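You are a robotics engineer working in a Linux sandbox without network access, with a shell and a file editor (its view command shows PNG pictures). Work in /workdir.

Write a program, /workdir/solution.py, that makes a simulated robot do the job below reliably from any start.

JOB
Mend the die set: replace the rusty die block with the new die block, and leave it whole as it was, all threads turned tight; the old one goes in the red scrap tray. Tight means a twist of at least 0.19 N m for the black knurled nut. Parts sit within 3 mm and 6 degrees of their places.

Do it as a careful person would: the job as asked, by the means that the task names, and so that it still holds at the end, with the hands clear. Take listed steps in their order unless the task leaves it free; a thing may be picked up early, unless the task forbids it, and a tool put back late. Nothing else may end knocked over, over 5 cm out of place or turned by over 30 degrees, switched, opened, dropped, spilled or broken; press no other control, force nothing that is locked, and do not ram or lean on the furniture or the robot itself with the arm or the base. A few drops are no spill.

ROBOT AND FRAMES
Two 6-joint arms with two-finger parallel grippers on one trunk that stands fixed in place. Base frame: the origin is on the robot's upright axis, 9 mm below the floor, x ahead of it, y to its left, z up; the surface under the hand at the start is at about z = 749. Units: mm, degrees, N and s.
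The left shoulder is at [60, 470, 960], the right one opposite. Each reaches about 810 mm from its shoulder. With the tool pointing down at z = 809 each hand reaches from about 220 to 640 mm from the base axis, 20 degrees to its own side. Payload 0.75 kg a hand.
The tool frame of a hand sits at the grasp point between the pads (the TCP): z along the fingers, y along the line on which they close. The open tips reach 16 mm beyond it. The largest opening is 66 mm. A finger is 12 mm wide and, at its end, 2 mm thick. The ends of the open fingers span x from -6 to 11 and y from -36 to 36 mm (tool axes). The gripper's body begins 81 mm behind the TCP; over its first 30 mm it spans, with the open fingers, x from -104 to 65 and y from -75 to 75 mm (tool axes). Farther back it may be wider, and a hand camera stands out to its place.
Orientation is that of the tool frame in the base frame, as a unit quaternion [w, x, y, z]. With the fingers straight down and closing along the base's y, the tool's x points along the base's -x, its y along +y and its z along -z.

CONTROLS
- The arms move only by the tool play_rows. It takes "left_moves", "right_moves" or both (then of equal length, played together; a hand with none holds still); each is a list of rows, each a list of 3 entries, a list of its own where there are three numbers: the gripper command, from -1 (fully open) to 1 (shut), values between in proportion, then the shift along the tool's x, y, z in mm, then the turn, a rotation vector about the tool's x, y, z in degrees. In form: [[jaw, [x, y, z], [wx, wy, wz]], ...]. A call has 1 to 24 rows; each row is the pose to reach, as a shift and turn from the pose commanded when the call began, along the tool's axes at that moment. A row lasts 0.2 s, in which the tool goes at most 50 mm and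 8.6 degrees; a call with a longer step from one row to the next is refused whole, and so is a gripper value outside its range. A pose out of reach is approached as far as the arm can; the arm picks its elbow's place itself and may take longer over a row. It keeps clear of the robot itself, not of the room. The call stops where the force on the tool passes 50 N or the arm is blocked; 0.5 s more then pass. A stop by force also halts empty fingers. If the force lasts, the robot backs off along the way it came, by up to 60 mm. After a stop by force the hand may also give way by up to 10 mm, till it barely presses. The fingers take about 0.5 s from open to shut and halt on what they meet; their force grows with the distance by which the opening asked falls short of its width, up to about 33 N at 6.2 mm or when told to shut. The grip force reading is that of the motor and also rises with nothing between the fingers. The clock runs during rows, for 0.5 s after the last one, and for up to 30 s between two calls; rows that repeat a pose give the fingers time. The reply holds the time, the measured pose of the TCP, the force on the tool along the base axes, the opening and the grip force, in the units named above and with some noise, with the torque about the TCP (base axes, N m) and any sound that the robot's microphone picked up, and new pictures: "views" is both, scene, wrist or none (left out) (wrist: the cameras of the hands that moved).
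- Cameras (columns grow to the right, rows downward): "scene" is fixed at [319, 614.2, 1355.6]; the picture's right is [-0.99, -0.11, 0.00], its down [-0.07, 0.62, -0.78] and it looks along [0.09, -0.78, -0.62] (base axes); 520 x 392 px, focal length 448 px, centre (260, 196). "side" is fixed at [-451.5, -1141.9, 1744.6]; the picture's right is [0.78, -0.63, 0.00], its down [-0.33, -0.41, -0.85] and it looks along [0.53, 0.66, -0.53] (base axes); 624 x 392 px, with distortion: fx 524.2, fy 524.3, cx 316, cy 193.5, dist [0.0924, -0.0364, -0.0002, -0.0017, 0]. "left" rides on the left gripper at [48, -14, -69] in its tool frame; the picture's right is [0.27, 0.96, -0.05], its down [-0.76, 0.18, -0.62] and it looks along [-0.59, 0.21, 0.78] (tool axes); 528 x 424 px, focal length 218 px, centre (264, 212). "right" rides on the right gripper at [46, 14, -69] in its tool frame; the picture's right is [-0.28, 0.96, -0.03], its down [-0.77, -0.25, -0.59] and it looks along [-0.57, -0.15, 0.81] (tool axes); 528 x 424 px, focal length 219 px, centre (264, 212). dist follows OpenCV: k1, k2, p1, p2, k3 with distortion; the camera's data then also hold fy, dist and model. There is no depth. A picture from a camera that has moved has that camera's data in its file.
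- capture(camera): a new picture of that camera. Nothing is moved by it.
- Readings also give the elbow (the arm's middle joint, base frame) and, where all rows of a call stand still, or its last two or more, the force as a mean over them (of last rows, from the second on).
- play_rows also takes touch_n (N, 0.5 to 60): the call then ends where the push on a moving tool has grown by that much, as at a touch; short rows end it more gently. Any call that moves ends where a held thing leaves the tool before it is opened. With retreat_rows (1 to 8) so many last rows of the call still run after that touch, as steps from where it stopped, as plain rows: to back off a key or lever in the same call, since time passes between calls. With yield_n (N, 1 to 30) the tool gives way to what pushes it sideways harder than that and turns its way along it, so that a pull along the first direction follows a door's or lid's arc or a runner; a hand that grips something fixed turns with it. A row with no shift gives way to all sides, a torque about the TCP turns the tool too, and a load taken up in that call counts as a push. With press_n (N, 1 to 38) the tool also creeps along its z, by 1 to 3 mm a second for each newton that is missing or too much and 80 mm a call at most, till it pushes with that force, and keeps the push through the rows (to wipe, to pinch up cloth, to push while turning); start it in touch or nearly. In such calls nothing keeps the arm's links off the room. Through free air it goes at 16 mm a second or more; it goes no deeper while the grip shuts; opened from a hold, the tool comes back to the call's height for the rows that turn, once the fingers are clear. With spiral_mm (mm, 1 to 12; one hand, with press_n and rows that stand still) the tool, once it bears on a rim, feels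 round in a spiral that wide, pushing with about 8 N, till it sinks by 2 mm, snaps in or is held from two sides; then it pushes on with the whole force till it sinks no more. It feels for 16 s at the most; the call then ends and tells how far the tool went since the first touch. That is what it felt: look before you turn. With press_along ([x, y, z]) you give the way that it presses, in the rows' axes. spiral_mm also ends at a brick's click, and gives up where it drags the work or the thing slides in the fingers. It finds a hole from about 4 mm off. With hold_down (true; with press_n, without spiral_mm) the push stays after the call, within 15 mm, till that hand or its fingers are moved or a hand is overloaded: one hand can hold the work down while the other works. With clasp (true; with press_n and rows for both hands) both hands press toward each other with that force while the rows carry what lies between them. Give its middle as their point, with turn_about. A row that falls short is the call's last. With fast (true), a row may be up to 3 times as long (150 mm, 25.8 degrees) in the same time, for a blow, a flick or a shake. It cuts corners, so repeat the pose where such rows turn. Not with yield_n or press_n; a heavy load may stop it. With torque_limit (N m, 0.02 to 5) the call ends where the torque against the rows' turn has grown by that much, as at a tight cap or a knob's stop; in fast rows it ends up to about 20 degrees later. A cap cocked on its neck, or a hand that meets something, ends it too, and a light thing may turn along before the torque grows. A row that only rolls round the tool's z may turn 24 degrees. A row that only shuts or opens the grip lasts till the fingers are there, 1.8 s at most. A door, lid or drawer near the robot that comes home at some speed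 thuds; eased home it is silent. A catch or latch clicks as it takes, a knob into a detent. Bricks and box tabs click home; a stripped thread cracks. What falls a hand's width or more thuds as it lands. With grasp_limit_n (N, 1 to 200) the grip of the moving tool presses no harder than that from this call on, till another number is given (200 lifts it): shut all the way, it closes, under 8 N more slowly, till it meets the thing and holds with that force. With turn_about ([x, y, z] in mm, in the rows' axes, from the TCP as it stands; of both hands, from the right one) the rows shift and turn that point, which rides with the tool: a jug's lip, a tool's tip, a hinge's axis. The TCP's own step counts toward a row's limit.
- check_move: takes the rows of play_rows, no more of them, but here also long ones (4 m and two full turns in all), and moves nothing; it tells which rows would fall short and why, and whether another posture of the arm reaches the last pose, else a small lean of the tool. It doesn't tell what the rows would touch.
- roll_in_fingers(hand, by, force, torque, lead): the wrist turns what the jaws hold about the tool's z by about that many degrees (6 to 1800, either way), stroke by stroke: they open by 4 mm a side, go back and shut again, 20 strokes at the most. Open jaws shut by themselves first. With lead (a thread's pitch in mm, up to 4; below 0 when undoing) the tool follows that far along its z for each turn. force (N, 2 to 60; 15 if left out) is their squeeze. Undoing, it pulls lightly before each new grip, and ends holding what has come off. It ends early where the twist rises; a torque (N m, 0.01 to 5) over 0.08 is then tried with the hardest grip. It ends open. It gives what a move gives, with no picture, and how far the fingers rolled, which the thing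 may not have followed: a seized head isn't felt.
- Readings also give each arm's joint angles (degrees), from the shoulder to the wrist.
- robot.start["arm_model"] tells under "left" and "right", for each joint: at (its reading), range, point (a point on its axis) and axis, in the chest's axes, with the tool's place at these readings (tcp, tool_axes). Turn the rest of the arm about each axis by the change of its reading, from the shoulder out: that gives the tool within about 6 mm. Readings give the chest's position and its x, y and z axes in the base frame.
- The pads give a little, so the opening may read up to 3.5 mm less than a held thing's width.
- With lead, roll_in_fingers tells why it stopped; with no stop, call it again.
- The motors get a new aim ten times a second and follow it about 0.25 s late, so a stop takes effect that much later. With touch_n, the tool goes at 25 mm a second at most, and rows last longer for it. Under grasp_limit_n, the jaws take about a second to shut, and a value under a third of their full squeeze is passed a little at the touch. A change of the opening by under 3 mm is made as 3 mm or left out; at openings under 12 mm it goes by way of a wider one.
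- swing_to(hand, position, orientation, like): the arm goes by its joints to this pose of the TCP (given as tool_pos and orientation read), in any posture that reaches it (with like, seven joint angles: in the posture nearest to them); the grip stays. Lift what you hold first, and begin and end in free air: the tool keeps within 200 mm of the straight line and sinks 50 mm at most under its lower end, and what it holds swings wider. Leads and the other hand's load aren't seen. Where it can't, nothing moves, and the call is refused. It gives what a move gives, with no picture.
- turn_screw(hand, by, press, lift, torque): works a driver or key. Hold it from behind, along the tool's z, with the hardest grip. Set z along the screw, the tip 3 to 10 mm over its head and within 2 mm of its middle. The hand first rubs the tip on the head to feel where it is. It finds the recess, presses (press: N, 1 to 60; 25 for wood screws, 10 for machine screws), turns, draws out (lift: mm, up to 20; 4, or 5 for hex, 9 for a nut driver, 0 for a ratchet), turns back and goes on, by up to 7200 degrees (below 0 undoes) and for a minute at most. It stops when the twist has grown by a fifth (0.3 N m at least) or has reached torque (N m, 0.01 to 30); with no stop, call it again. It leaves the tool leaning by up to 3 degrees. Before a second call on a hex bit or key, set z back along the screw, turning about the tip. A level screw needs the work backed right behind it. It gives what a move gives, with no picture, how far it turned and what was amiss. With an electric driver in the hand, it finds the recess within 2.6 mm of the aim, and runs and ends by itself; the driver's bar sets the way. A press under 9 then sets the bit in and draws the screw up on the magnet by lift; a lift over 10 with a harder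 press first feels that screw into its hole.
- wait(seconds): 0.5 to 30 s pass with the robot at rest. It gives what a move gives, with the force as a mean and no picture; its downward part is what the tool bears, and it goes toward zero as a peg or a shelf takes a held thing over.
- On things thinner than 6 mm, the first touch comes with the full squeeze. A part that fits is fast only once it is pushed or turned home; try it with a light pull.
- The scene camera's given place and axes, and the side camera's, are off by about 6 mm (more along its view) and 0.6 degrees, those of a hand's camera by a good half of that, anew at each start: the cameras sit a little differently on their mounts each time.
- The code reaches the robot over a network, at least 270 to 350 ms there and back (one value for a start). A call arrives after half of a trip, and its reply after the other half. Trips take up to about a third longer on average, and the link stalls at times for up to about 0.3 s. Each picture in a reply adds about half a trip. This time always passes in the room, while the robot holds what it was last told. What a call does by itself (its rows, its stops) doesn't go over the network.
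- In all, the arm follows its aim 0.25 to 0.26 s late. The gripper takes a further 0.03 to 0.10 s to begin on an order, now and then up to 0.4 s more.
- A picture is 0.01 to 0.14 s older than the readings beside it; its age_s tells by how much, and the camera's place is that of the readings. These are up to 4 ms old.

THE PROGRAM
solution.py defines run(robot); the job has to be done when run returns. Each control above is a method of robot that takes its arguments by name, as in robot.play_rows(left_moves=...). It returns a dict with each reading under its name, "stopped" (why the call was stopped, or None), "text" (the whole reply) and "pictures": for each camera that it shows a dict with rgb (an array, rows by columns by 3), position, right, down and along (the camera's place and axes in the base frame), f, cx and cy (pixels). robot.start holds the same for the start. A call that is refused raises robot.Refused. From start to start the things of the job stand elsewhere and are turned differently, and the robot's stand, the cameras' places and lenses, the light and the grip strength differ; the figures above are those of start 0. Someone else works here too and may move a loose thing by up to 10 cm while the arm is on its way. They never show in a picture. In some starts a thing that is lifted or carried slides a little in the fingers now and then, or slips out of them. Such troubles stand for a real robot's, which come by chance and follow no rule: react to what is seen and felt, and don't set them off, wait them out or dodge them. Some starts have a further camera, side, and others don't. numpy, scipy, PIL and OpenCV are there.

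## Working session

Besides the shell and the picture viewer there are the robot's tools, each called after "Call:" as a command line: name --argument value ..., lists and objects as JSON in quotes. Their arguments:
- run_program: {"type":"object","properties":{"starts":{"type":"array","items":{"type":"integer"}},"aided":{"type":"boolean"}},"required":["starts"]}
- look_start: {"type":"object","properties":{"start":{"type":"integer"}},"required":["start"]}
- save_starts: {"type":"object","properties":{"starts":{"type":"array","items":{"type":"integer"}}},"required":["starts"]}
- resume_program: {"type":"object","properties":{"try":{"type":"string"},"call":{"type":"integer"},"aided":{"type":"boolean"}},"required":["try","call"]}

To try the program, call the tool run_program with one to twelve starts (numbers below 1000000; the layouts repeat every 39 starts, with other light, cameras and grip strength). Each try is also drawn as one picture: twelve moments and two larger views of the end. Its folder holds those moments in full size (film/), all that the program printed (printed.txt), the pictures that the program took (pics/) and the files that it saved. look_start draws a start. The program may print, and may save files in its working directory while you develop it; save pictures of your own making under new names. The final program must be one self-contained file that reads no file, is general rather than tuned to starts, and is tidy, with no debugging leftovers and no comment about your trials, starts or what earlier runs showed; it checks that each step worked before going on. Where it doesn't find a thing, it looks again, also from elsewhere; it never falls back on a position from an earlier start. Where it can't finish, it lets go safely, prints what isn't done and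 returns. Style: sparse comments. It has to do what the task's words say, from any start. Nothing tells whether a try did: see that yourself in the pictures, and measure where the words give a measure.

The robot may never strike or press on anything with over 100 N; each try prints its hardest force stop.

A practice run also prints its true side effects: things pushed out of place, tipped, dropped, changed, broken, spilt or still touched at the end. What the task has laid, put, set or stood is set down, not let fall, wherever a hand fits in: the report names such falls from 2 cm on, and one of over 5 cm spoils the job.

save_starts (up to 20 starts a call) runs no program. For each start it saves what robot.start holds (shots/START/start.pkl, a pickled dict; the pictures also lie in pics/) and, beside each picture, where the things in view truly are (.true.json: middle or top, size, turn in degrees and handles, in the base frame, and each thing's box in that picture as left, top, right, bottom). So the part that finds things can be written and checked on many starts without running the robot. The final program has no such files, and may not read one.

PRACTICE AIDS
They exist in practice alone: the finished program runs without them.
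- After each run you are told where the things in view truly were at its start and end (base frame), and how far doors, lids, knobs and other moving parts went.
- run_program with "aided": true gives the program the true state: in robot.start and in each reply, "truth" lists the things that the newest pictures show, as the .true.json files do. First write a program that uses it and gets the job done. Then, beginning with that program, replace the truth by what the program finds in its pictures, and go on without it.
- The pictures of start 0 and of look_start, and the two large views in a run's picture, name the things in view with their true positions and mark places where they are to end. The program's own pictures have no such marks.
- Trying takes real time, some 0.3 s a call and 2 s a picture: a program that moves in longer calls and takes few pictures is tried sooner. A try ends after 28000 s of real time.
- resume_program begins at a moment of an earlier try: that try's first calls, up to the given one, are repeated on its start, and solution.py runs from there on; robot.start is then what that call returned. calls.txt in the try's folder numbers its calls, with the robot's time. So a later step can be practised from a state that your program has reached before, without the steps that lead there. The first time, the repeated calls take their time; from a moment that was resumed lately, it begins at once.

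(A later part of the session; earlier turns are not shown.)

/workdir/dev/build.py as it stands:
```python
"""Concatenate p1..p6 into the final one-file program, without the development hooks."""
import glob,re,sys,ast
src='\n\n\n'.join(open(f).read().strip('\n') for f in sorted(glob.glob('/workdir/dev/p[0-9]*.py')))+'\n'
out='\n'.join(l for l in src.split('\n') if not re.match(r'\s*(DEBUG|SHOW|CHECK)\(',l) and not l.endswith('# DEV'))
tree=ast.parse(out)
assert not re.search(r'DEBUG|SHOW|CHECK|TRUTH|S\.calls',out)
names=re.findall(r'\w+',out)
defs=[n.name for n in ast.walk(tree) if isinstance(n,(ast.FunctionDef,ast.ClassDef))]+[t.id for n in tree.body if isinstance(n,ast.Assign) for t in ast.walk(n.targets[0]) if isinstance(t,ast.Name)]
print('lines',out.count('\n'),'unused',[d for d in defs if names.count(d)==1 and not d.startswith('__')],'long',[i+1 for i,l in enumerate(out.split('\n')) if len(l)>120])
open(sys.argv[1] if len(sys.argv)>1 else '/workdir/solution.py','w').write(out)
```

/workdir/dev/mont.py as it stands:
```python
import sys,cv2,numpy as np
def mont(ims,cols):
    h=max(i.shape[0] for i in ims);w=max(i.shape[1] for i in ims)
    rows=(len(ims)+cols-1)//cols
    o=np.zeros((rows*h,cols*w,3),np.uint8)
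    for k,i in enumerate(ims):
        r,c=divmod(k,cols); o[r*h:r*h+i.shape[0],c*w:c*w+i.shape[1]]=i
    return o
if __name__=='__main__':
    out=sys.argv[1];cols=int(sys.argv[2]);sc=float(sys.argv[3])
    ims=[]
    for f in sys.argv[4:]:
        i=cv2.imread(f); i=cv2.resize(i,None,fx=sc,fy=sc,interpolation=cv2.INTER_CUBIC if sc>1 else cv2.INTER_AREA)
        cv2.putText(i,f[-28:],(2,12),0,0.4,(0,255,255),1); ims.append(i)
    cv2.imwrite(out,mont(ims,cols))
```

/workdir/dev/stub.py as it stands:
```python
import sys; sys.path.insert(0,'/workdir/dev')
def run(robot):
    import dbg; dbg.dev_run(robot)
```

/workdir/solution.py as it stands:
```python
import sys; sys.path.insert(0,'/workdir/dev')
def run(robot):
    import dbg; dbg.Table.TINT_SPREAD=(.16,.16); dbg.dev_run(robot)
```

```bash
cd /workdir && grep -n "^set\|parking\|TEXT\|MOVED\|DROPPED" runs/053_start651/log.txt | cut -c1-220; grep -n "lands\|set_down\|!!" runs/053_start651/trace.txt | head -40 | cut -c1-90,170-290
```

```text
18:parking [array([346.7 , -47.16, -85.48]), array([ 508.62, -126.78,   89.42]), array([ 340.3 , -221.14,   31.97]), array([ 235.29, -229.63,  -47.41])] -271.97940559851185
32:set nut [-0.32 -0.68  1.19 -0.12  0.26  0.11] 25.6 [-6.5 -7.3 20.8]
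43:set nut [ 0.11 -1.21 -1.94 -0.43 -0.13 -0.42] 25.6 [-0.3 -1.5  3.6]
44:MOVED: no table [ 235.29 -229.63  -47.41]
45:set nut [ 0.77 -0.61  2.9   0.26 -0.06 -0.15] 25.6 [-4.4 -1.4 12.7]
51:set retainer [-1.16 -0.05  1.37 -0.08  0.55 -0.15] 22.0 [-16.2 -13.    7.9]
56:set rusty die block [ 0.92  0.73  0.96  0.02 -0.16 -0.17] 22.6 [ -8.1 -12.4   5.5]
190:set rusty die block [ 1.43 -1.03  0.85 -0.07 -0.23 -0.12] 22.6 [-10.8  10.4   8.1]
73:88 r n5 j1.0 p [ 334.8 -222.   765.9] q [ 41.3  27.  114.4   2.3  40.3   1.8] q-c [ 0.03 F [-1.6, -2.3, 10.0] M [-0.17, 0.35, 0.02] follow<move<lands<set_down
74:89 r n6 j1.0 p [ 335.  -221.9  765.4] q [ 41.3  27.1 114.4   2.3  40.3   1.8] q-c [-0.01 F [-6.5, -7.3, 20.8] M [-0.24, 0.24, 0.06] follow<lower<lands<set_down
75:90 r n1 j1.0 p [ 335.  -221.6  765.4] q [ 41.4  27.1 114.4   2.   40.2   2.1] q-c [ 0.17 F [-3.2, -3.5, -0.2] M [-0.04, 0.08, 0.04] follow<relax<let_go<set_down
76:91 r n3 j-0.3 p [ 334.6 -220.9  765.4] q [ 41.4  27.1 114.3   2.4  40.2   1.8] q-c [ 0.1 F [-0.1, -0.8, -1.5] M [-0.23, 0.18, 0.04] grip<let_go<set_down<park
77:92 r n4 j-0.3 p [ 336.2 -217.8  812.4] q [ 41.5  20.6 113.3   2.3  47.2   2.2] q-c [ 0.0 F [0.1, -0.1, -6.6] M [0.22, -0.33, 0.03] follow<move<let_go<set_down
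118:137 r n4 j1.0 p [ 231.4 -232.1  762.6] q [ 53.7  19.2 131.5   1.4  31.8   3.1] q-c [ 02.6 F [1.6, 0.8, 4.5] M [-0.28, 0.26, -0.04] follow<move<lands<set_down
119:138 r n6 j1.0 p [ 230.9 -232.6  761.2] q [ 53.8  19.4 131.6   1.4  31.5   3.1] q-c [ 03.4 F [-0.3, -1.5, 3.6] M [-0.21, 0.21, -0.04] follow<lower<lands<set_down
120:   !! None | ["right hand out of reach, approached as far as the arm can: row 4 (row 4
124:142 r n4 j1.0 p [ 561.4 -257.4  765.4] q [22.2 54.1 60.1  2.4 67.8  1.8] q-c [-0.29 -0[0.5, -0.4, 7.4] M [-0.11, 0.37, -0.02] follow<move<lands<set_down
125:143 r n6 j1.0 p [ 561.6 -257.3  765.3] q [22.2 54.1 60.   2.4 67.8  1.8] q-c [ 0.   -1[-4.4, -1.4, 12.7] M [-0.17, 0.35, 0.0] follow<lower<lands<set_down
126:144 r n1 j1.0 p [ 561.7 -257.3  765.4] q [22.2 54.1 60.   2.4 67.9  1.8] q-c [-0.    0[-12.9, -4.8, -0.4] M [0.21, -0.29, -0.04] follow<relax<let_go<set_down
127:145 r n3 j-0.3 p [ 561.7 -257.5  765.6] q [22.1 54.2 59.9  2.4 68.1  1.7] q-c [-0.03  [-12.7, -5.8, -0.1] M [0.23, -0.31, -0.04] grip<let_go<set_down<park
128:146 r n4 j-0.3 p [ 561.5 -257.5  805.8] q [22.2 50.5 58.9  2.2 72.9  1.9] q-c [ 0.04  [2.7, 0.9, -7.3] M [0.08, -0.36, 0.01] follow<move<let_go<set_down
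143:163 r n4 j1.0 p [ 500.5 -121.6  763.9] q [ 37.5  58.3  51.9   2.5  71.7 -50.3] q-c [ 022.0 33.3 F [-8.5, -6.4, 6.5] M [-0.4, 0.27, 0.0] follow<move<lands<set_down
144:164 r n6 j1.0 p [ 501.2 -120.9  763.8] q [ 37.5  58.5  51.6   2.6  71.7 -50.4] q-c [-022.0 33.0 F [-16.2, -13.0, 7.9] M [0.34, -0.35, -0.03] follow<lower<lands<set_down
145:165 r n1 j1.0 p [ 501.  -120.9  763.9] q [ 37.5  58.5  51.4   2.6  71.9 -50.3] q-c [ 03.1 F [-10.0, -6.2, -1.5] M [0.0, -0.35, 0.04] follow<relax<let_go<set_down
146:166 r n3 j-0.3 p [ 501.2 -121.2  763.9] q [ 37.5  58.5  51.5   2.5  71.9 -50.5] q-c [ 0.0 F [5.9, 3.9, -0.9] M [-0.19, 0.37, -0.02] grip<let_go<set_down<park
147:167 r n4 j-0.3 p [ 500.1 -121.4  806.3] q [ 37.5  54.8  50.3   2.5  77.1 -50.2] q-c [ 0.1 F [-1.4, -1.9, -7.0] M [0.23, -0.23, 0.02] follow<move<let_go<set_down
159:181 r n5 j1.0 p [342.2 -47.5 766.7] q [ 53.   41.8  85.2  11.4  46.7 -45.5] q-c [ 0.086 33.3 F [-0.1, 0.1, 0.8] M [-0.51, 0.24, 0.06] follow<move<lands<set_down
160:182 r n6 j1.0 p [342.6 -46.6 766.4] q [ 53.1  42.1  84.7  11.1  47.2 -45. ] q-c [ 0.156 32.9 F [-8.1, -12.4, 5.5] M [0.14, -0.32, -0.08] follow<lower<lands<set_down
161:183 r n1 j1.0 p [342.5 -46.8 766.4] q [ 53.2  42.1  84.6  10.8  47.3 -44.6] q-c [ 0.08 F [-4.8, -5.9, -2.0] M [0.18, -0.15, -0.1] follow<relax<let_go<set_down
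162:184 r n3 j-0.3 p [343.4 -45.8 767.5] q [ 53.2  42.2  84.3  10.8  47.5 -44.7] q-c [ 0.0 F [0.6, 1.9, -0.9] M [-0.09, 0.12, -0.03] grip<let_go<set_down<park
163:185 r n4 j-0.3 p [344.7 -44.9 812.6] q [ 53.2  37.4  83.2   9.6  53.  -43.2] q-c [ 0.0 F [-0.4, -1.9, -6.8] M [0.33, -0.19, -0.05] follow<move<let_go<set_down
513:582 l n5 j1.0 p [481.4 137.7 774.4] q [-42.3  37.6  98.7  38.8  17.6 -61.7] q-c [-0.096 33.5 F [0.5, -0.6, 0.7] M [0.31, 0.32, 0.21] follow<move<lands<set_down
514:583 l n6 j1.0 p [482.2 136.9 774. ] q [-42.3  37.8  98.6  39.5  17.2 -62.1] q-c [-0.096 32.1 F [-10.8, 10.4, 8.1] M [-0.09, -0.32, -0.08] follow<lower<lands<set_down
515:584 l n1 j1.0 p [482.3 136.7 774.3] q [-42.3  37.7  98.5  39.4  17.3 -62.2] q-c [-0.02 F [4.4, -3.1, -0.2] M [0.34, 0.07, 0.12] follow<relax<let_go<set_down
516:585 l n3 j-0.2 p [482.1 136.5 774.2] q [-42.3  37.7  98.6  39.5  17.3 -62.6] q-c [-0.0 F [3.7, -4.4, 0.0] M [0.21, 0.08, 0.12] grip<let_go<set_down<carry_to_tray
517:586 l n4 j-0.2 p [480.  137.7 815.2] q [-42.4  32.1  99.   30.6  21.7 -53.8] q-c [-0.1 F [-1.2, 0.9, -7.3] M [-0.2, -0.15, -0.14] follow<move<let_go<set_down
```

```bash
cd /workdir && python dev/build.py && wc -l solution.py && python -m py_compile solution.py && grep -n "DEBUG\|TRUTH\|SHOW(\|CHECK(\|open(\|# DEV\|S\.calls" solution.py; awk 'length>120' solution.py | wc -l; python -m pyflakes solution.py 2>&1 | head
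```

```text
lines 1890 unused ['run'] long []
1890 solution.py
0
python3.13: No module named pyflakes
```

Call:
run_program --starts '[720,721,722,723,724,725,726,727,728,729,730,731]'

```text
start 720: the program ran to its end; ended at 1101 s after 683 calls; force stops 0; side effects: none; picture: runs/054_start720/film.png
truly, at the start (base frame, mm): die set sole middle [371.0, -17.0, 776.0], turned -104.0 degrees; new die block middle [397.0, -332.0, 767.0], turned 149.0 degrees; punch pin middle [399.0, 93.0, 774.0], turned -104.0 degrees; blue retainer middle [371.0, -17.0, 795.0], turned -104.0 degrees; black knurled nut middle [385.0, 38.0, 809.0], turned -60.0 degrees; black knurled nut middle [357.0, -73.0, 810.0], turned -139.0 degrees; rusty die block middle [371.0, -17.0, 765.0], turned -104.0 degrees; red scrap tray top [541.0, 238.0, 751.0], turned -99.0 degrees; die set leaflet middle [661.0, -169.0, 879.0], turned -94.0 degrees; red scrap tray middle [541.0, 238.0, 765.0], turned -99.0 degrees; spares board middle [334.0, -397.0, 758.0], turned -96.0 degrees
truly, at the end (base frame, mm): die set sole middle [369.0, -15.0, 776.0], turned -105.0 degrees; new die block middle [368.0, -15.0, 765.0], turned -105.0 degrees; punch pin middle [398.0, 94.0, 774.0], turned -122.0 degrees; punch pin middle [338.0, -125.0, 774.0], turned -123.0 degrees; blue retainer middle [368.0, -15.0, 795.0], turned -105.0 degrees; black knurled nut middle [383.0, 40.0, 808.0], turned -51.0 degrees; black knurled nut middle [354.0, -70.0, 808.0], turned -76.0 degrees; rusty die block middle [543.0, 236.0, 759.0], turned -10.0 degrees; red scrap tray top [541.0, 238.0, 751.0], turned -99.0 degrees; spares board middle [334.0, -397.0, 758.0], turned -96.0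 degrees; red scrap tray middle [541.0, 238.0, 765.0], turned -99.0 degrees
The die set is mended, and the rusty die block is in the scrap tray.

start 721: the program ran to its end; ended at 999 s after 603 calls; force stops 0; side effects: none; picture: runs/054_start721/film.png
truly, at the start (base frame, mm): die set sole middle [415.0, -158.0, 762.0], turned -123.0 degrees; new die block middle [335.0, -404.0, 755.0], turned 174.0 degrees; punch pin middle [415.0, -158.0, 760.0], turned -123.0 degrees; punch pin middle [359.0, -246.0, 760.0], turned -123.0 degrees; blue retainer middle [415.0, -158.0, 780.0], turned -123.0 degrees; black knurled nut middle [443.0, -114.0, 792.0], turned -125.0 degrees; black knurled nut middle [387.0, -202.0, 793.0], turned -57.0 degrees; rusty die block middle [415.0, -158.0, 752.0], turned -123.0 degrees; red scrap tray top [444.0, 220.0, 739.0], turned -84.0 degrees; red scrap tray middle [444.0, 220.0, 752.0], turned -84.0 degrees; die set leaflet middle [702.0, -104.0, 868.0], turned -90.0 degrees
truly, at the end (base frame, mm): die set sole middle [416.0, -157.0, 762.0], turned -123.0 degrees; new die block middle [416.0, -157.0, 752.0], turned -123.0 degrees; blue retainer middle [416.0, -157.0, 780.0], turned -123.0 degrees; black knurled nut middle [445.0, -113.0, 791.0], turned 16.0 degrees; black knurled nut middle [388.0, -200.0, 791.0], turned 94.0 degrees; rusty die block middle [443.0, 218.0, 746.0], turned -174.0 degrees; red scrap tray top [444.0, 220.0, 739.0], turned -84.0 degrees; spares board middle [414.0, -494.0, 746.0], turned -87.0 degrees; red scrap tray middle [444.0, 220.0, 752.0], turned -84.0 degrees
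The die set is mended, and the rusty die block is in the scrap tray.

start 722: the program ran to its end; ended at 977 s after 558 calls; force stops 0; side effects: none; picture: runs/054_start722/film.png
truly, at the start (base frame, mm): die set sole middle [280.0, -21.0, 771.0], turned -94.0 degrees; new die block middle [503.0, -225.0, 751.0], turned -79.0 degrees; punch pin middle [274.0, -124.0, 769.0], turned -94.0 degrees; blue retainer middle [280.0, -21.0, 789.0], turned -94.0 degrees; black knurled nut middle [284.0, 31.0, 801.0], turned 147.0 degrees; black knurled nut middle [277.0, -73.0, 800.0], turned -94.0 degrees; rusty die block middle [280.0, -21.0, 761.0], turned -94.0 degrees; red scrap tray top [417.0, 275.0, 748.0], turned -82.0 degrees; red scrap tray middle [417.0, 275.0, 761.0], turned -82.0 degrees; die set leaflet middle [655.0, -43.0, 877.0], turned -91.0 degrees; spares board middle [411.0, -389.0, 754.0], turned -146.0 degrees
truly, at the end (base frame, mm): die set sole middle [275.0, -22.0, 771.0], turned -92.0 degrees; new die block middle [275.0, -22.0, 761.0], turned -92.0 degrees; blue retainer middle [275.0, -23.0, 789.0], turned -92.0 degrees; black knurled nut middle [277.0, 29.0, 800.0], turned 135.0 degrees; black knurled nut middle [274.0, -74.0, 800.0], turned -107.0 degrees; rusty die block middle [418.0, 274.0, 755.0], turned -172.0 degrees; red scrap tray top [417.0, 275.0, 748.0], turned -82.0 degrees; spares board middle [411.0, -389.0, 754.0], turned -146.0 degrees; red scrap tray middle [417.0, 275.0, 761.0], turned -82.0 degrees
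The die set is mended, and the rusty die block is in the scrap tray.

start 723: the program ran to its end; ended at 1107 s after 607 calls; force stops 0; side effects: none; picture: runs/054_start723/film.png
truly, at the start (base frame, mm): die set sole middle [463.0, 32.0, 768.0], turned -136.0 degrees; new die block middle [512.0, -293.0, 761.0], turned -157.0 degrees; punch pin middle [535.0, 101.0, 766.0], turned -136.0 degrees; punch pin middle [463.0, 32.0, 766.0], turned -136.0 degrees; blue retainer middle [463.0, 32.0, 784.0], turned -136.0 degrees; black knurled nut middle [499.0, 66.0, 796.0], turned -69.0 degrees; black knurled nut middle [427.0, -3.0, 795.0], turned -56.0 degrees; rusty die block middle [463.0, 32.0, 758.0], turned -136.0 degrees; red scrap tray top [476.0, 339.0, 745.0], turned -84.0 degrees; red scrap tray middle [476.0, 339.0, 758.0], turned -84.0 degrees
truly, at the end (base frame, mm): die set sole middle [463.0, 30.0, 768.0], turned -136.0 degrees; new die block middle [463.0, 30.0, 758.0], turned -136.0 degrees; punch pin middle [535.0, 100.0, 766.0], turned -167.0 degrees; punch pin middle [463.0, 30.0, 766.0], turned -172.0 degrees; blue retainer middle [463.0, 31.0, 784.0], turned -135.0 degrees; black knurled nut middle [499.0, 65.0, 795.0], turned -31.0 degrees; black knurled nut middle [428.0, -5.0, 795.0], turned -67.0 degrees; rusty die block middle [477.0, 335.0, 752.0], turned -175.0 degrees; red scrap tray top [476.0, 339.0, 745.0], turned -84.0 degrees; red scrap tray middle [476.0, 339.0, 758.0], turned -84.0 degrees; spares board middle [527.0, -312.0, 751.0], turned -80.0 degrees
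The die set is mended, and the rusty die block is in the scrap tray.

start 724: the program ran to its end; ended at 1153 s after 675 calls; force stops 0; side effects: none; picture: runs/054_start724/film.png
truly, at the start (base frame, mm): die set sole middle [423.0, -131.0, 774.0], turned -47.0 degrees; new die block middle [485.0, -405.0, 763.0], turned 114.0 degrees; blue retainer middle [423.0, -131.0, 791.0], turned -47.0 degrees; black knurled nut middle [389.0, -93.0, 804.0], turned 152.0 degrees; black knurled nut middle [458.0, -168.0, 803.0], turned -31.0 degrees; rusty die block middle [423.0, -131.0, 764.0], turned -47.0 degrees; red scrap tray top [486.0, 242.0, 751.0], turned -117.0 degrees; spares board middle [372.0, -450.0, 757.0], turned -95.0 degrees; die set leaflet middle [712.0, -259.0, 880.0], turned -89.0 degrees; red scrap tray middle [486.0, 242.0, 764.0], turned -117.0 degrees
truly, at the end (base frame, mm): die set sole middle [415.0, -144.0, 774.0], turned -45.0 degrees; new die block middle [415.0, -143.0, 764.0], turned -45.0 degrees; punch pin middle [344.0, -71.0, 772.0], turned -60.0 degrees; punch pin middle [415.0, -143.0, 772.0], turned -27.0 degrees; punch pin middle [487.0, -216.0, 772.0], turned -61.0 degrees; blue retainer middle [415.0, -144.0, 791.0], turned -45.0 degrees; black knurled nut middle [379.0, -107.0, 802.0], turned 40.0 degrees; black knurled nut middle [451.0, -180.0, 802.0], turned 124.0 degrees; rusty die block middle [487.0, 240.0, 758.0], turned -27.0 degrees; red scrap tray top [487.0, 242.0, 751.0], turned -117.0 degrees; spares board middle [372.0, -450.0, 757.0], turned -95.0 degrees; red scrap tray middle [487.0, 242.0, 764.0], turned -117.0 degrees
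The die set is mended, and the rusty die block is in the scrap tray.

start 725: the program ran to its end; ended at 1317 s after 785 calls; force stops 0; side effects: none; picture: runs/054_start725/film.png
truly, at the start (base frame, mm): die set sole middle [380.0, 5.0, 768.0], turned -85.0 degrees; new die block middle [509.0, -184.0, 760.0], turned -111.0 degrees; punch pin middle [371.0, 108.0, 766.0], turned -85.0 degrees; punch pin middle [390.0, -97.0, 766.0], turned -85.0 degrees; blue retainer middle [380.0, 5.0, 786.0], turned -85.0 degrees; black knurled nut middle [375.0, 56.0, 797.0], turned -85.0 degrees; black knurled nut middle [385.0, -46.0, 799.0], turned -126.0 degrees; rusty die block middle [380.0, 5.0, 758.0], turned -85.0 degrees; red scrap tray top [552.0, 372.0, 746.0], turned -96.0 degrees; red scrap tray middle [552.0, 372.0, 758.0], turned -96.0 degrees; spares board middle [467.0, -301.0, 752.0], turned -61.0 degrees
truly, at the end (base frame, mm): die set sole middle [378.0, 7.0, 768.0], turned -82.0 degrees; new die block middle [378.0, 7.0, 758.0], turned -82.0 degrees; punch pin middle [392.0, -95.0, 766.0], turned -51.0 degrees; blue retainer middle [377.0, 8.0, 786.0], turned -82.0 degrees; black knurled nut middle [371.0, 58.0, 797.0], turned 94.0 degrees; black knurled nut middle [384.0, -44.0, 797.0], turned -154.0 degrees; rusty die block middle [554.0, 368.0, 753.0], turned -6.0 degrees; red scrap tray top [553.0, 370.0, 746.0], turned -96.0 degrees; spares board middle [468.0, -301.0, 752.0], turned -61.0 degrees; red scrap tray middle [553.0, 370.0, 758.0], turned -96.0 degrees
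The die set is mended, and the rusty die block is in the scrap tray.

start 726: the program ran to its end; ended at 1039 s after 631 calls; force stops 0; side effects: none; picture: runs/054_start726/film.png
truly, at the start (base frame, mm): die set sole middle [425.0, -33.0, 759.0], turned -108.0 degrees; new die block middle [526.0, -357.0, 752.0], turned 6.0 degrees; punch pin middle [393.0, -131.0, 757.0], turned -108.0 degrees; blue retainer middle [425.0, -33.0, 777.0], turned -108.0 degrees; black knurled nut middle [442.0, 16.0, 789.0], turned -113.0 degrees; black knurled nut middle [409.0, -82.0, 789.0], turned 178.0 degrees; rusty die block middle [425.0, -33.0, 749.0], turned -108.0 degrees; red scrap tray top [536.0, 248.0, 736.0], turned -68.0 degrees; red scrap tray middle [536.0, 248.0, 749.0], turned -68.0 degrees
truly, at the end (base frame, mm): die set sole middle [421.0, -32.0, 759.0], turned -107.0 degrees; new die block middle [421.0, -32.0, 749.0], turned -107.0 degrees; punch pin middle [392.0, -130.0, 757.0], turned -115.0 degrees; blue retainer middle [422.0, -31.0, 777.0], turned -107.0 degrees; black knurled nut middle [436.0, 17.0, 788.0], turned 111.0 degrees; black knurled nut middle [407.0, -81.0, 788.0], turned 42.0 degrees; rusty die block middle [538.0, 246.0, 744.0], turned 21.0 degrees; red scrap tray top [537.0, 249.0, 736.0], turned -68.0 degrees; spares board middle [521.0, -389.0, 743.0], turned -97.0 degrees; red scrap tray middle [537.0, 249.0, 749.0], turned -68.0 degrees
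The die set is mended, and the rusty die block is in the scrap tray.

start 727: the program ran to its end; ended at 1247 s after 758 calls; force stops 0; side effects: none; picture: runs/054_start727/film.png
truly, at the start (base frame, mm): die set sole middle [443.0, -140.0, 769.0], turned -129.0 degrees; new die block middle [373.0, -425.0, 762.0], turned 142.0 degrees; punch pin middle [380.0, -217.0, 767.0], turned -129.0 degrees; blue retainer middle [443.0, -140.0, 786.0], turned -129.0 degrees; black knurled nut middle [475.0, -101.0, 797.0], turned -38.0 degrees; black knurled nut middle [412.0, -178.0, 798.0], turned -11.0 degrees; rusty die block middle [443.0, -140.0, 760.0], turned -129.0 degrees; red scrap tray top [477.0, 203.0, 747.0], turned -66.0 degrees; die set leaflet middle [668.0, -195.0, 876.0], turned -93.0 degrees; spares board middle [341.0, -450.0, 753.0], turned -114.0 degrees; red scrap tray middle [477.0, 203.0, 760.0], turned -66.0 degrees
truly, at the end (base frame, mm): die set sole middle [445.0, -140.0, 769.0], turned -129.0 degrees; new die block middle [445.0, -140.0, 760.0], turned -129.0 degrees; punch pin middle [382.0, -217.0, 767.0], turned -106.0 degrees; blue retainer middle [446.0, -140.0, 786.0], turned -129.0 degrees; black knurled nut middle [477.0, -101.0, 797.0], turned 140.0 degrees; black knurled nut middle [414.0, -179.0, 797.0], turned -64.0 degrees; rusty die block middle [476.0, 200.0, 754.0], turned -156.0 degrees; red scrap tray top [477.0, 203.0, 747.0], turned -66.0 degrees; spares board middle [341.0, -450.0, 753.0], turned -114.0 degrees; red scrap tray middle [477.0, 203.0, 760.0], turned -66.0 degrees
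The die set is mended, and the rusty die block is in the scrap tray.

start 728: the program ran to its end; ended at 1019 s after 619 calls; force stops 0; side effects: none; picture: runs/054_start728/film.png
truly, at the start (base frame, mm): die set sole middle [433.0, -126.0, 771.0], turned -62.0 degrees; new die block middle [412.0, -333.0, 754.0], turned -169.0 degrees; blue retainer middle [433.0, -126.0, 788.0], turned -62.0 degrees; black knurled nut middle [409.0, -81.0, 800.0], turned 100.0 degrees; black knurled nut middle [457.0, -171.0, 801.0], turned 65.0 degrees; rusty die block middle [433.0, -126.0, 761.0], turned -62.0 degrees; red scrap tray top [509.0, 220.0, 748.0], turned -74.0 degrees; spares board middle [454.0, -448.0, 754.0], turned -80.0 degrees; die set leaflet middle [703.0, -110.0, 877.0], turned -81.0 degrees; red scrap tray middle [509.0, 220.0, 761.0], turned -74.0 degrees
truly, at the end (base frame, mm): die set sole middle [433.0, -123.0, 771.0], turned -63.0 degrees; new die block middle [433.0, -123.0, 761.0], turned -64.0 degrees; punch pin middle [433.0, -123.0, 769.0], turned -88.0 degrees; blue retainer middle [433.0, -123.0, 788.0], turned -63.0 degrees; black knurled nut middle [410.0, -77.0, 800.0], turned -31.0 degrees; black knurled nut middle [456.0, -169.0, 800.0], turned -14.0 degrees; rusty die block middle [509.0, 223.0, 755.0], turned 15.0 degrees; red scrap tray top [507.0, 225.0, 748.0], turned -74.0 degrees; spares board middle [454.0, -448.0, 754.0], turned -80.0 degrees; red scrap tray middle [507.0, 225.0, 761.0], turned -74.0 degrees
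The die set is mended, and the rusty die block is in the scrap tray.

start 729: the program ran to its end; ended at 845 s after 427 calls; force stops 0; side effects: none; picture: runs/054_start729/film.png
truly, at the start (base frame, mm): die set sole middle [398.0, -84.0, 773.0], turned -108.0 degrees; new die block middle [575.0, -329.0, 763.0], turned 177.0 degrees; punch pin middle [432.0, 22.0, 771.0], turned -108.0 degrees; punch pin middle [398.0, -84.0, 771.0], turned -108.0 degrees; blue retainer middle [398.0, -84.0, 792.0], turned -108.0 degrees; black knurled nut middle [415.0, -31.0, 805.0], turned 150.0 degrees; black knurled nut middle [381.0, -137.0, 806.0], turned 50.0 degrees; rusty die block middle [398.0, -84.0, 762.0], turned -108.0 degrees; red scrap tray top [490.0, 143.0, 749.0], turned -105.0 degrees; red scrap tray middle [490.0, 143.0, 762.0], turned -105.0 degrees
truly, at the end (base frame, mm): die set sole middle [429.0, -113.0, 773.0], turned -93.0 degrees; new die block middle [484.0, -615.0, 752.0], turned 10.0 degrees; punch pin middle [339.0, 51.0, 761.0], turned -85.0 degrees; punch pin middle [348.0, -60.0, 761.0], turned -85.0 degrees; punch pin middle [357.0, -172.0, 761.0], turned -85.0 degrees; blue retainer middle [512.0, -123.0, 749.0], turned -100.0 degrees; black knurled nut middle [334.0, -236.0, 752.0], turned 65.0 degrees; black knurled nut middle [549.0, -255.0, 752.0], turned 15.0 degrees; rusty die block middle [348.0, -61.0, 752.0], turned -85.0 degrees; red scrap tray top [490.0, 143.0, 749.0], turned -105.0 degrees; spares board middle [474.0, -436.0, 755.0], turned -83.0 degrees; red scrap tray middle [490.0, 143.0, 762.0], turned -105.0 degrees
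Stopped because the new die block would not go onto its seat. Not done: fit the new die block; move the punch pins over; fit the retainer; screw the nuts on; put the rusty die block in the scrap tray; slide the die set back.

start 730: the program ran to its end; ended at 1006 s after 636 calls; force stops 0; side effects: none; picture: runs/054_start730/film.png
truly, at the start (base frame, mm): die set sole middle [452.0, -39.0, 776.0], turned -65.0 degrees; new die block middle [404.0, -340.0, 767.0], turned -116.0 degrees; blue retainer middle [452.0, -39.0, 794.0], turned -65.0 degrees; black knurled nut middle [429.0, 9.0, 806.0], turned -65.0 degrees; black knurled nut middle [474.0, -88.0, 806.0], turned -3.0 degrees; rusty die block middle [452.0, -39.0, 765.0], turned -65.0 degrees; red scrap tray top [412.0, 243.0, 752.0], turned -82.0 degrees; red scrap tray middle [412.0, 243.0, 765.0], turned -82.0 degrees
truly, at the end (base frame, mm): die set sole middle [450.0, -37.0, 776.0], turned -63.0 degrees; new die block middle [451.0, -37.0, 765.0], turned -63.0 degrees; punch pin middle [451.0, -37.0, 774.0], turned -79.0 degrees; punch pin middle [499.0, -133.0, 774.0], turned -20.0 degrees; blue retainer middle [450.0, -36.0, 794.0], turned -63.0 degrees; black knurled nut middle [426.0, 11.0, 806.0], turned -152.0 degrees; black knurled nut middle [475.0, -85.0, 806.0], turned 83.0 degrees; rusty die block middle [412.0, 245.0, 760.0], turned -172.0 degrees; red scrap tray top [412.0, 243.0, 752.0], turned -82.0 degrees; spares board middle [505.0, -373.0, 759.0], turned -72.0 degrees; red scrap tray middle [412.0, 243.0, 766.0], turned -82.0 degrees
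The die set is mended, and the rusty die block is in the scrap tray.

start 731: the program ran to its end; ended at 1044 s after 644 calls; force stops 0; side effects: none; picture: runs/054_start731/film.png
truly, at the start (base frame, mm): die set sole middle [434.0, -109.0, 775.0], turned -118.0 degrees; new die block middle [404.0, -382.0, 767.0], turned 13.0 degrees; punch pin middle [386.0, -200.0, 773.0], turned -118.0 degrees; blue retainer middle [434.0, -109.0, 792.0], turned -118.0 degrees; black knurled nut middle [458.0, -63.0, 803.0], turned -118.0 degrees; black knurled nut middle [410.0, -154.0, 804.0], turned -68.0 degrees; rusty die block middle [434.0, -109.0, 765.0], turned -118.0 degrees; red scrap tray top [468.0, 224.0, 752.0], turned -98.0 degrees; spares board middle [485.0, -383.0, 758.0], turned -81.0 degrees; red scrap tray middle [468.0, 224.0, 765.0], turned -98.0 degrees
truly, at the end (base frame, mm): die set sole middle [434.0, -108.0, 775.0], turned -117.0 degrees; new die block middle [434.0, -108.0, 765.0], turned -117.0 degrees; punch pin middle [480.0, -16.0, 773.0], turned -97.0 degrees; punch pin middle [387.0, -200.0, 773.0], turned -152.0 degrees; blue retainer middle [434.0, -108.0, 792.0], turned -117.0 degrees; black knurled nut middle [457.0, -62.0, 803.0], turned -88.0 degrees; black knurled nut middle [410.0, -154.0, 803.0], turned 22.0 degrees; rusty die block middle [470.0, 220.0, 759.0], turned -8.0 degrees; red scrap tray top [471.0, 222.0, 752.0], turned -98.0 degrees; spares board middle [485.0, -383.0, 758.0], turned -81.0 degrees; red scrap tray middle [471.0, 222.0, 765.0], turned -98.0 degrees
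The die set is mended, and the rusty die block is in the scrap tray.
```

```bash
cd /workdir && cp solution.py dev/built_054.txt; P=runs/054_start729/pics; ls $P | grep png | tr '\n' ' '; N=$(ls $P/*right.png | wc -l); python dev/mont.py /tmp/m.png 4 0.8 $(ls $P/*right.png | tail -30 | head -16)
```

```text
000_left.png 000_right.png 000_scene.png 000_side.png 003_right.png 006_right.png 009_right.png 012_right.png 015_right.png 017_right.png 020_right.png 024_right.png 035_right.png 038_right.png 042_right.png 058_right.png 069_right.png 083_right.png 096_right.png 119_right.png 133_right.png 146_right.png 155_right.png 178_right.png 185_right.png 199_right.png 207_right.png 220_right.png 225_right.png 229_right.png 244_right.png 246_right.png 251_right.png 264_right.png 266_right.png 275_right.png 288_right.png 290_right.png 299_right.png 312_right.png 314_right.png 319_right.png 332_right.png 334_right.png 343_right.png 356_right.png 358_right.png 365_right.png 378_right.png 380_right.png 388_right.png 401_right.png 403_right.png 409_right.png 422_right.png 424_right.png 429_right.png 441_right.png 443_right.png 452_right.png 
```

View /tmp/m.png

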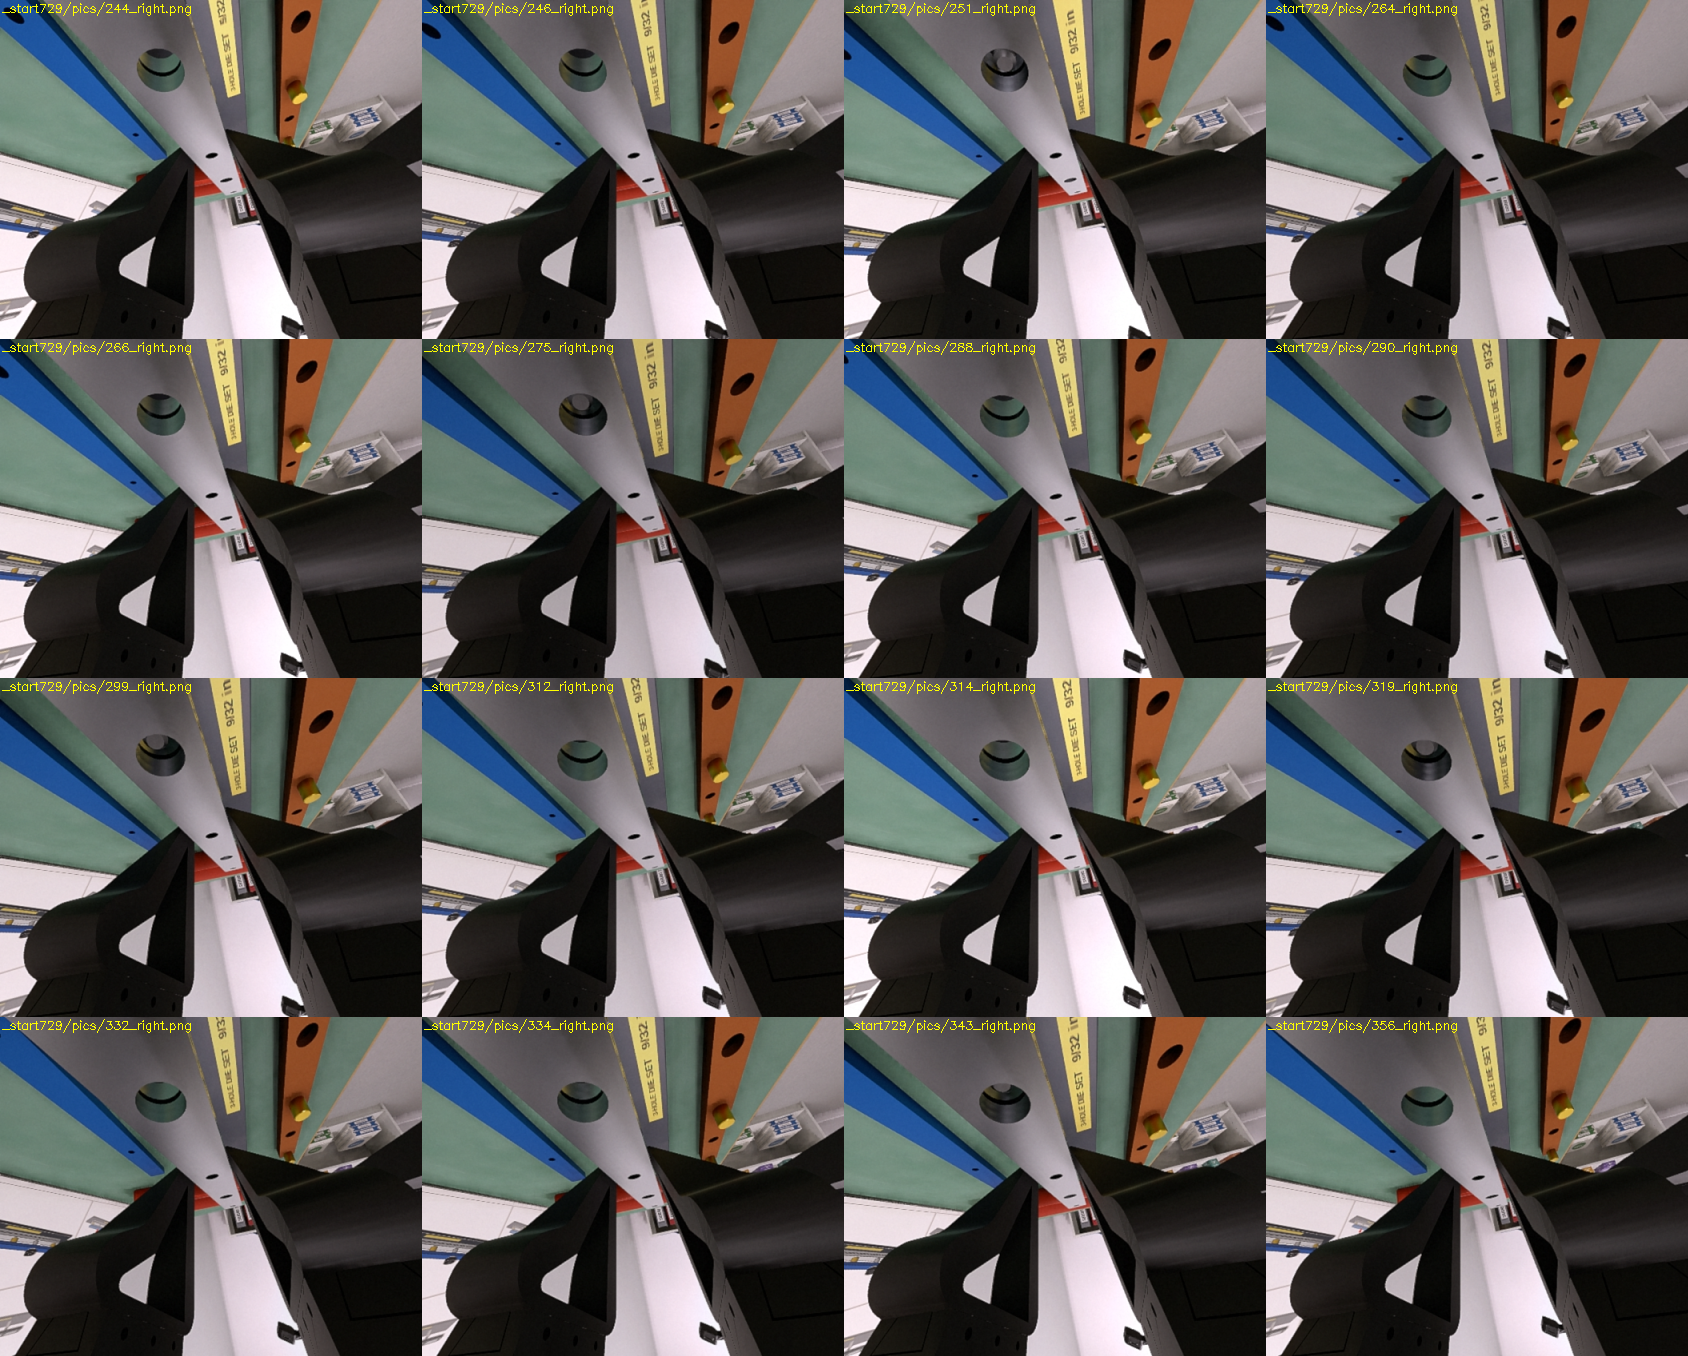

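View /workdir/runs/054_start729/film.png

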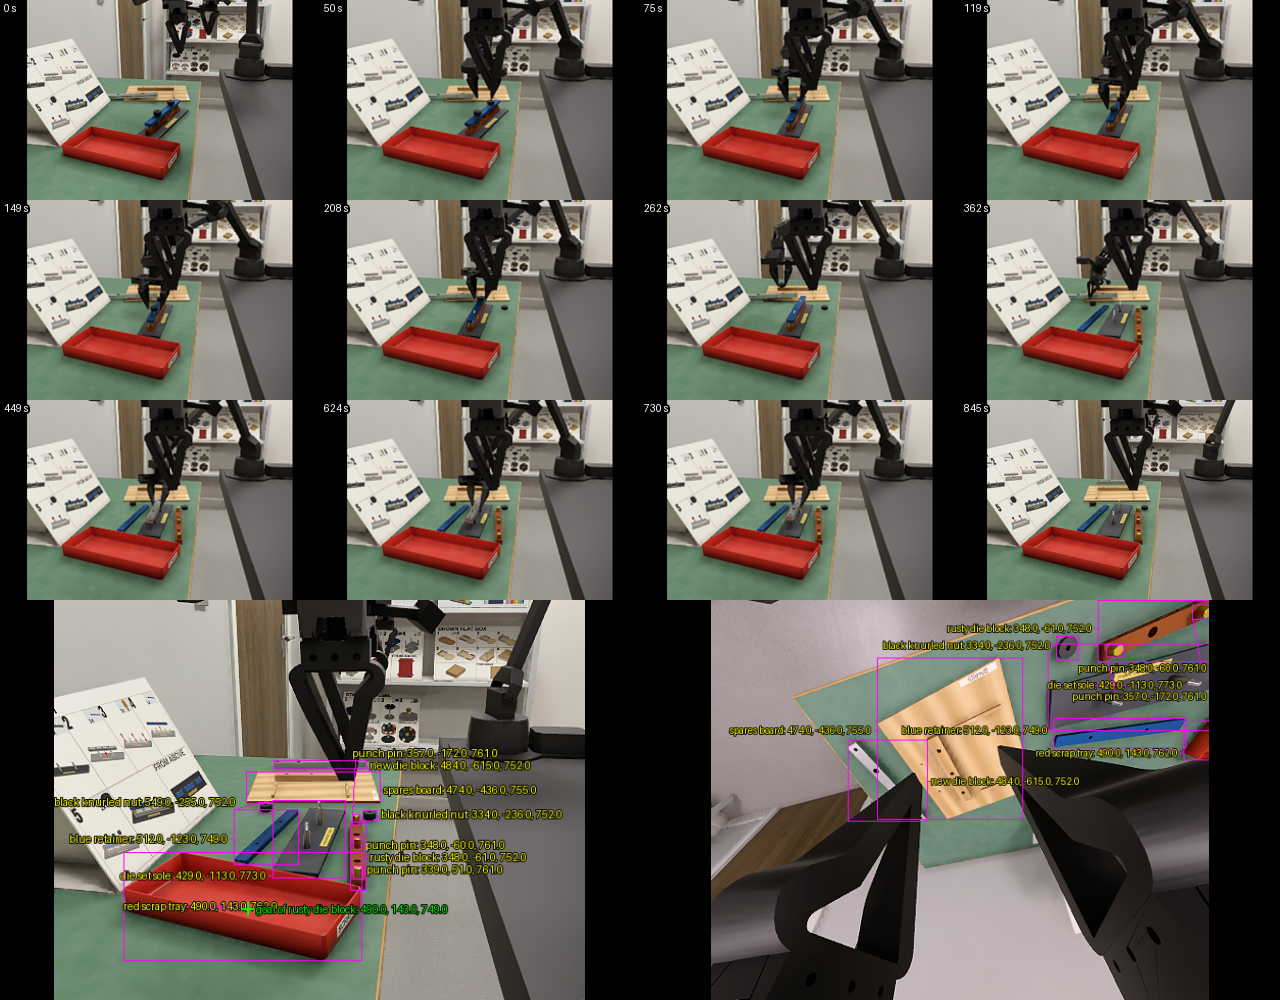

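```bash
cd /workdir && cp dev/stub.py solution.py; sed -i 's/dbg.dev_run(robot)/dbg.dev_run(robot,None,"fit_new_block")/' solution.py; sed -n 200,262p runs/054_start729/calls.txt | tr '\n' ';'
```

```text
200 362.0 s play_rows;201 363.7 s play_rows;202 365.3 s play_rows;203 366.5 s play_rows;204 368.8 s play_rows;205 371.0 s play_rows;206 375.0 s play_rows;207 376.5 s play_rows;208 376.8 s capture;209 378.7 s play_rows;210 379.0 s capture;211 380.5 s play_rows;212 382.6 s play_rows;213 384.1 s play_rows;214 384.5 s capture;215 386.0 s play_rows;216 387.2 s play_rows;217 388.4 s play_rows;218 389.7 s play_rows;219 390.9 s play_rows;220 392.9 s play_rows;221 398.6 s play_rows;222 404.2 s play_rows;223 409.9 s play_rows;224 415.5 s play_rows;225 417.0 s play_rows;226 417.3 s capture;227 419.0 s play_rows;228 419.3 s capture;229 420.8 s play_rows;230 422.1 s play_rows;231 423.3 s play_rows;232 424.5 s play_rows;233 425.8 s play_rows;234 427.8 s play_rows;235 429.1 s play_rows;236 429.4 s capture;237 430.9 s play_rows;238 432.1 s play_rows;239 433.4 s play_rows;240 434.6 s play_rows;241 435.9 s play_rows;242 437.9 s play_rows;243 443.6 s play_rows;244 449.2 s play_rows;245 454.8 s play_rows;246 460.5 s play_rows;247 461.9 s play_rows;248 462.2 s capture;249 463.9 s play_rows;250 464.3 s capture;251 465.8 s play_rows;252 467.0 s play_rows;253 468.2 s play_rows;254 469.5 s play_rows;255 470.7 s play_rows;256 472.7 s play_rows;257 474.0 s play_rows;258 474.3 s capture;259 475.8 s play_rows;260 477.1 s play_rows;261 478.3 s play_rows;262 479.5 s play_rows;
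```

Call:
run_program --starts '[729]'

```text
start 729: the program ran to its end; ended at 541 s after 283 calls; force stops 0; side effects: none; picture: runs/055_start729/film.png
truly, at the start (base frame, mm): die set sole middle [398.0, -84.0, 773.0], turned -108.0 degrees; new die block middle [575.0, -329.0, 763.0], turned 177.0 degrees; punch pin middle [432.0, 22.0, 771.0], turned -108.0 degrees; punch pin middle [398.0, -84.0, 771.0], turned -108.0 degrees; blue retainer middle [398.0, -84.0, 792.0], turned -108.0 degrees; black knurled nut middle [415.0, -31.0, 805.0], turned 150.0 degrees; black knurled nut middle [381.0, -137.0, 806.0], turned 50.0 degrees; rusty die block middle [398.0, -84.0, 762.0], turned -108.0 degrees; red scrap tray top [490.0, 143.0, 749.0], turned -105.0 degrees; red scrap tray middle [490.0, 143.0, 762.0], turned -105.0 degrees
truly, at the end (base frame, mm): die set sole middle [425.0, -110.0, 773.0], turned -97.0 degrees; new die block middle [425.0, -109.0, 762.0], turned -97.0 degrees; punch pin middle [337.0, 62.0, 761.0], turned -85.0 degrees; punch pin middle [346.0, -49.0, 761.0], turned -85.0 degrees; punch pin middle [354.0, -160.0, 761.0], turned -85.0 degrees; blue retainer middle [509.0, -119.0, 749.0], turned -99.0 degrees; black knurled nut middle [329.0, -275.0, 752.0], turned 51.0 degrees; black knurled nut middle [549.0, -253.0, 752.0], turned 9.0 degrees; rusty die block middle [345.0, -49.0, 752.0], turned -86.0 degrees; red scrap tray top [490.0, 143.0, 749.0], turned -105.0 degrees; red scrap tray middle [490.0, 143.0, 762.0], turned -105.0 degrees; die set leaflet middle [765.0, -93.0, 877.0], turned -93.0 degrees; spares board middle [474.0, -436.0, 755.0], turned -83.0 degrees
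```

```bash
cd /workdir && sed -n '/take_apart done/,$p' runs/055_start729/log.txt | head -70 | cut -c1-200
```

```text
== take_apart done: call 171 t 320 k 1.031
   f175 new:238/238(x120/120) 
   f179 new:238/238(x120/120) 
slot [0. 0.] [ 579.43 -334.45  176.56]
   f183 new:172/172(x84/84) 
take new die block [-0.1   0.03 -0.7   0.05  0.12 -0.23] 22.8
   f193 new:152/165(x90/92) [-0.06 -0.    0.14  0.03 -0.36 -0.25]
   f193 die:76/77(x6/6) 
   f195 new:148/165(x91/92) [-0.09 -0.01  0.18  0.08 -0.39 -0.29]
   f195 die:73/74(x6/6) 
  line [-1.14 -0.91 -5.45 -0.9  -0.1   0.04] [-0.17 -0.04  0.05]
  enter 5.4 [-10.1  -7.   -3.7]
   f203 new:150/165(x91/92) [-0.06 -0.02  0.17  0.1  -0.37 -0.28]
   f203 die:74/75(x6/6) 
  line [-2.04 -0.68 -6.02 -0.89 -0.1  -0.01] [0.08 0.09 0.  ]
  enter -1.5 [-5.9 -4.8  6.1]
  enter -1.4 [-1.2 -3.6  8.8]
  enter -1.6 [-1.  -2.   7.2]
  enter -1.3 [-4.7 -2.4  4.5]
  enter -1.1 [-5.1 -4.1  4.5]
   f214 new:153/166(x90/92) [-0.2  -0.03 -0.1   0.18  0.15 -0.21]
   f214 die:74/74(x6/6) 
   f216 new:152/166(x91/92) [-0.11 -0.03 -0.3   0.27  0.25 -0.18]
   f216 die:74/75(x6/6) 
  line [-1.45 -0.19 -7.04 -0.2   0.94 -0.16] [ 0.53 -0.06 -0.24]
  enter 5.2 [-4.8 -3.9 -0.2]
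   f224 new:150/166(x88/92) [-0.07 -0.04 -0.42  0.28  0.28 -0.14]
   f224 die:72/75(x6/8) 
  line [-2.37 -0.2  -6.18 -1.05 -0.1  -0.18] [0.35 0.12 0.02]
  enter -2.0 [-14.6 -10.7   5.9]
  enter -1.8 [-2.5 -3.2  8.3]
  enter -1.8 [-0.9 -2.1  6.3]
  enter -1.6 [-2.  -1.5  4.9]
  enter -1.0 [-1.8 -3.   4.9]
   f236 new:156/166(x91/92) [ 0.18 -0.04 -1.28  0.3   1.38 -0.13]
   f236 die:73/74(x6/6) 
   f238 new:158/166(x91/92) [ 0.19 -0.04 -1.31  0.29  1.38 -0.13]
   f238 die:74/74(x6/6) 
  line [-1.2  -0.79 -4.76  0.02  0.53 -0.18] [0.03 0.04 0.22]
  enter 4.9 [-4.4 -3.4 -1.4]
   f245 new:148/165(x89/92) [ 0.23 -0.04 -1.33  0.28  1.61 -0.1 ]
   f245 die:72/73(x6/6) 
  line [-1.55 -0.1  -5.85 -0.99  0.22  0.17] [ 0.43 -0.02 -0.55]
  enter -2.0 [-3.4 -4.2  6.2]
  enter -1.9 [ 0.7 -3.6  6.2]
  enter -1.8 [0.7 0.8 4.4]
  enter -1.4 [-2.7 -1.3  4.3]
  enter -1.3 [1.3 0.1 4.5]
   f257 new:157/164(x89/92) [ 0.09 -0.04 -2.24  0.24  2.46 -0.11]
   f257 die:75/75(x6/6) 
   f259 new:151/163(x89/92) [ 0.13 -0.04 -2.33  0.24  2.49 -0.13]
   f259 die:72/73(x6/6) 
  line [-0.5  -1.37 -4.53  0.4   0.23 -0.07] [-0.26 -0.12  0.21]
  enter 3.2 [-4.8 -1.6 -1.9]
   f267 new:147/163(x89/92) [ 0.12 -0.04 -2.29  0.22  2.52 -0.12]
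   f267 die:73/73(x6/6) 
  line [-2.05  0.4  -6.27 -1.29  0.53  0.05] [ 0.74  0.1  -0.6 ]
  enter -1.8 [-4.1 -4.6  7.5]
  enter -1.7 [-1.6 -6.4  9.9]
  enter -1.6 [-2.  -1.2  5. ]
  enter -1.6 [-1.5 -2.1  5.1]
  enter 6.6 [-5.1 -2.7 -2.5]
  seat [ 0.04 -2.87  1.58  0.15  0.07 -0.29] [-18.6 -20.7  12.3]
  seat [ 0.04 -2.87  1.58  0.15  0.07 -0.29] [-19.  -23.2  15.6]
   f283 die:124/126(x12/13) 
SITS new die block None 122 122 True [-0.05  0.42  0.18 -0.13  0.02 -0.11]
== fit_new_block done: call 283 t 540 k 1.032
```

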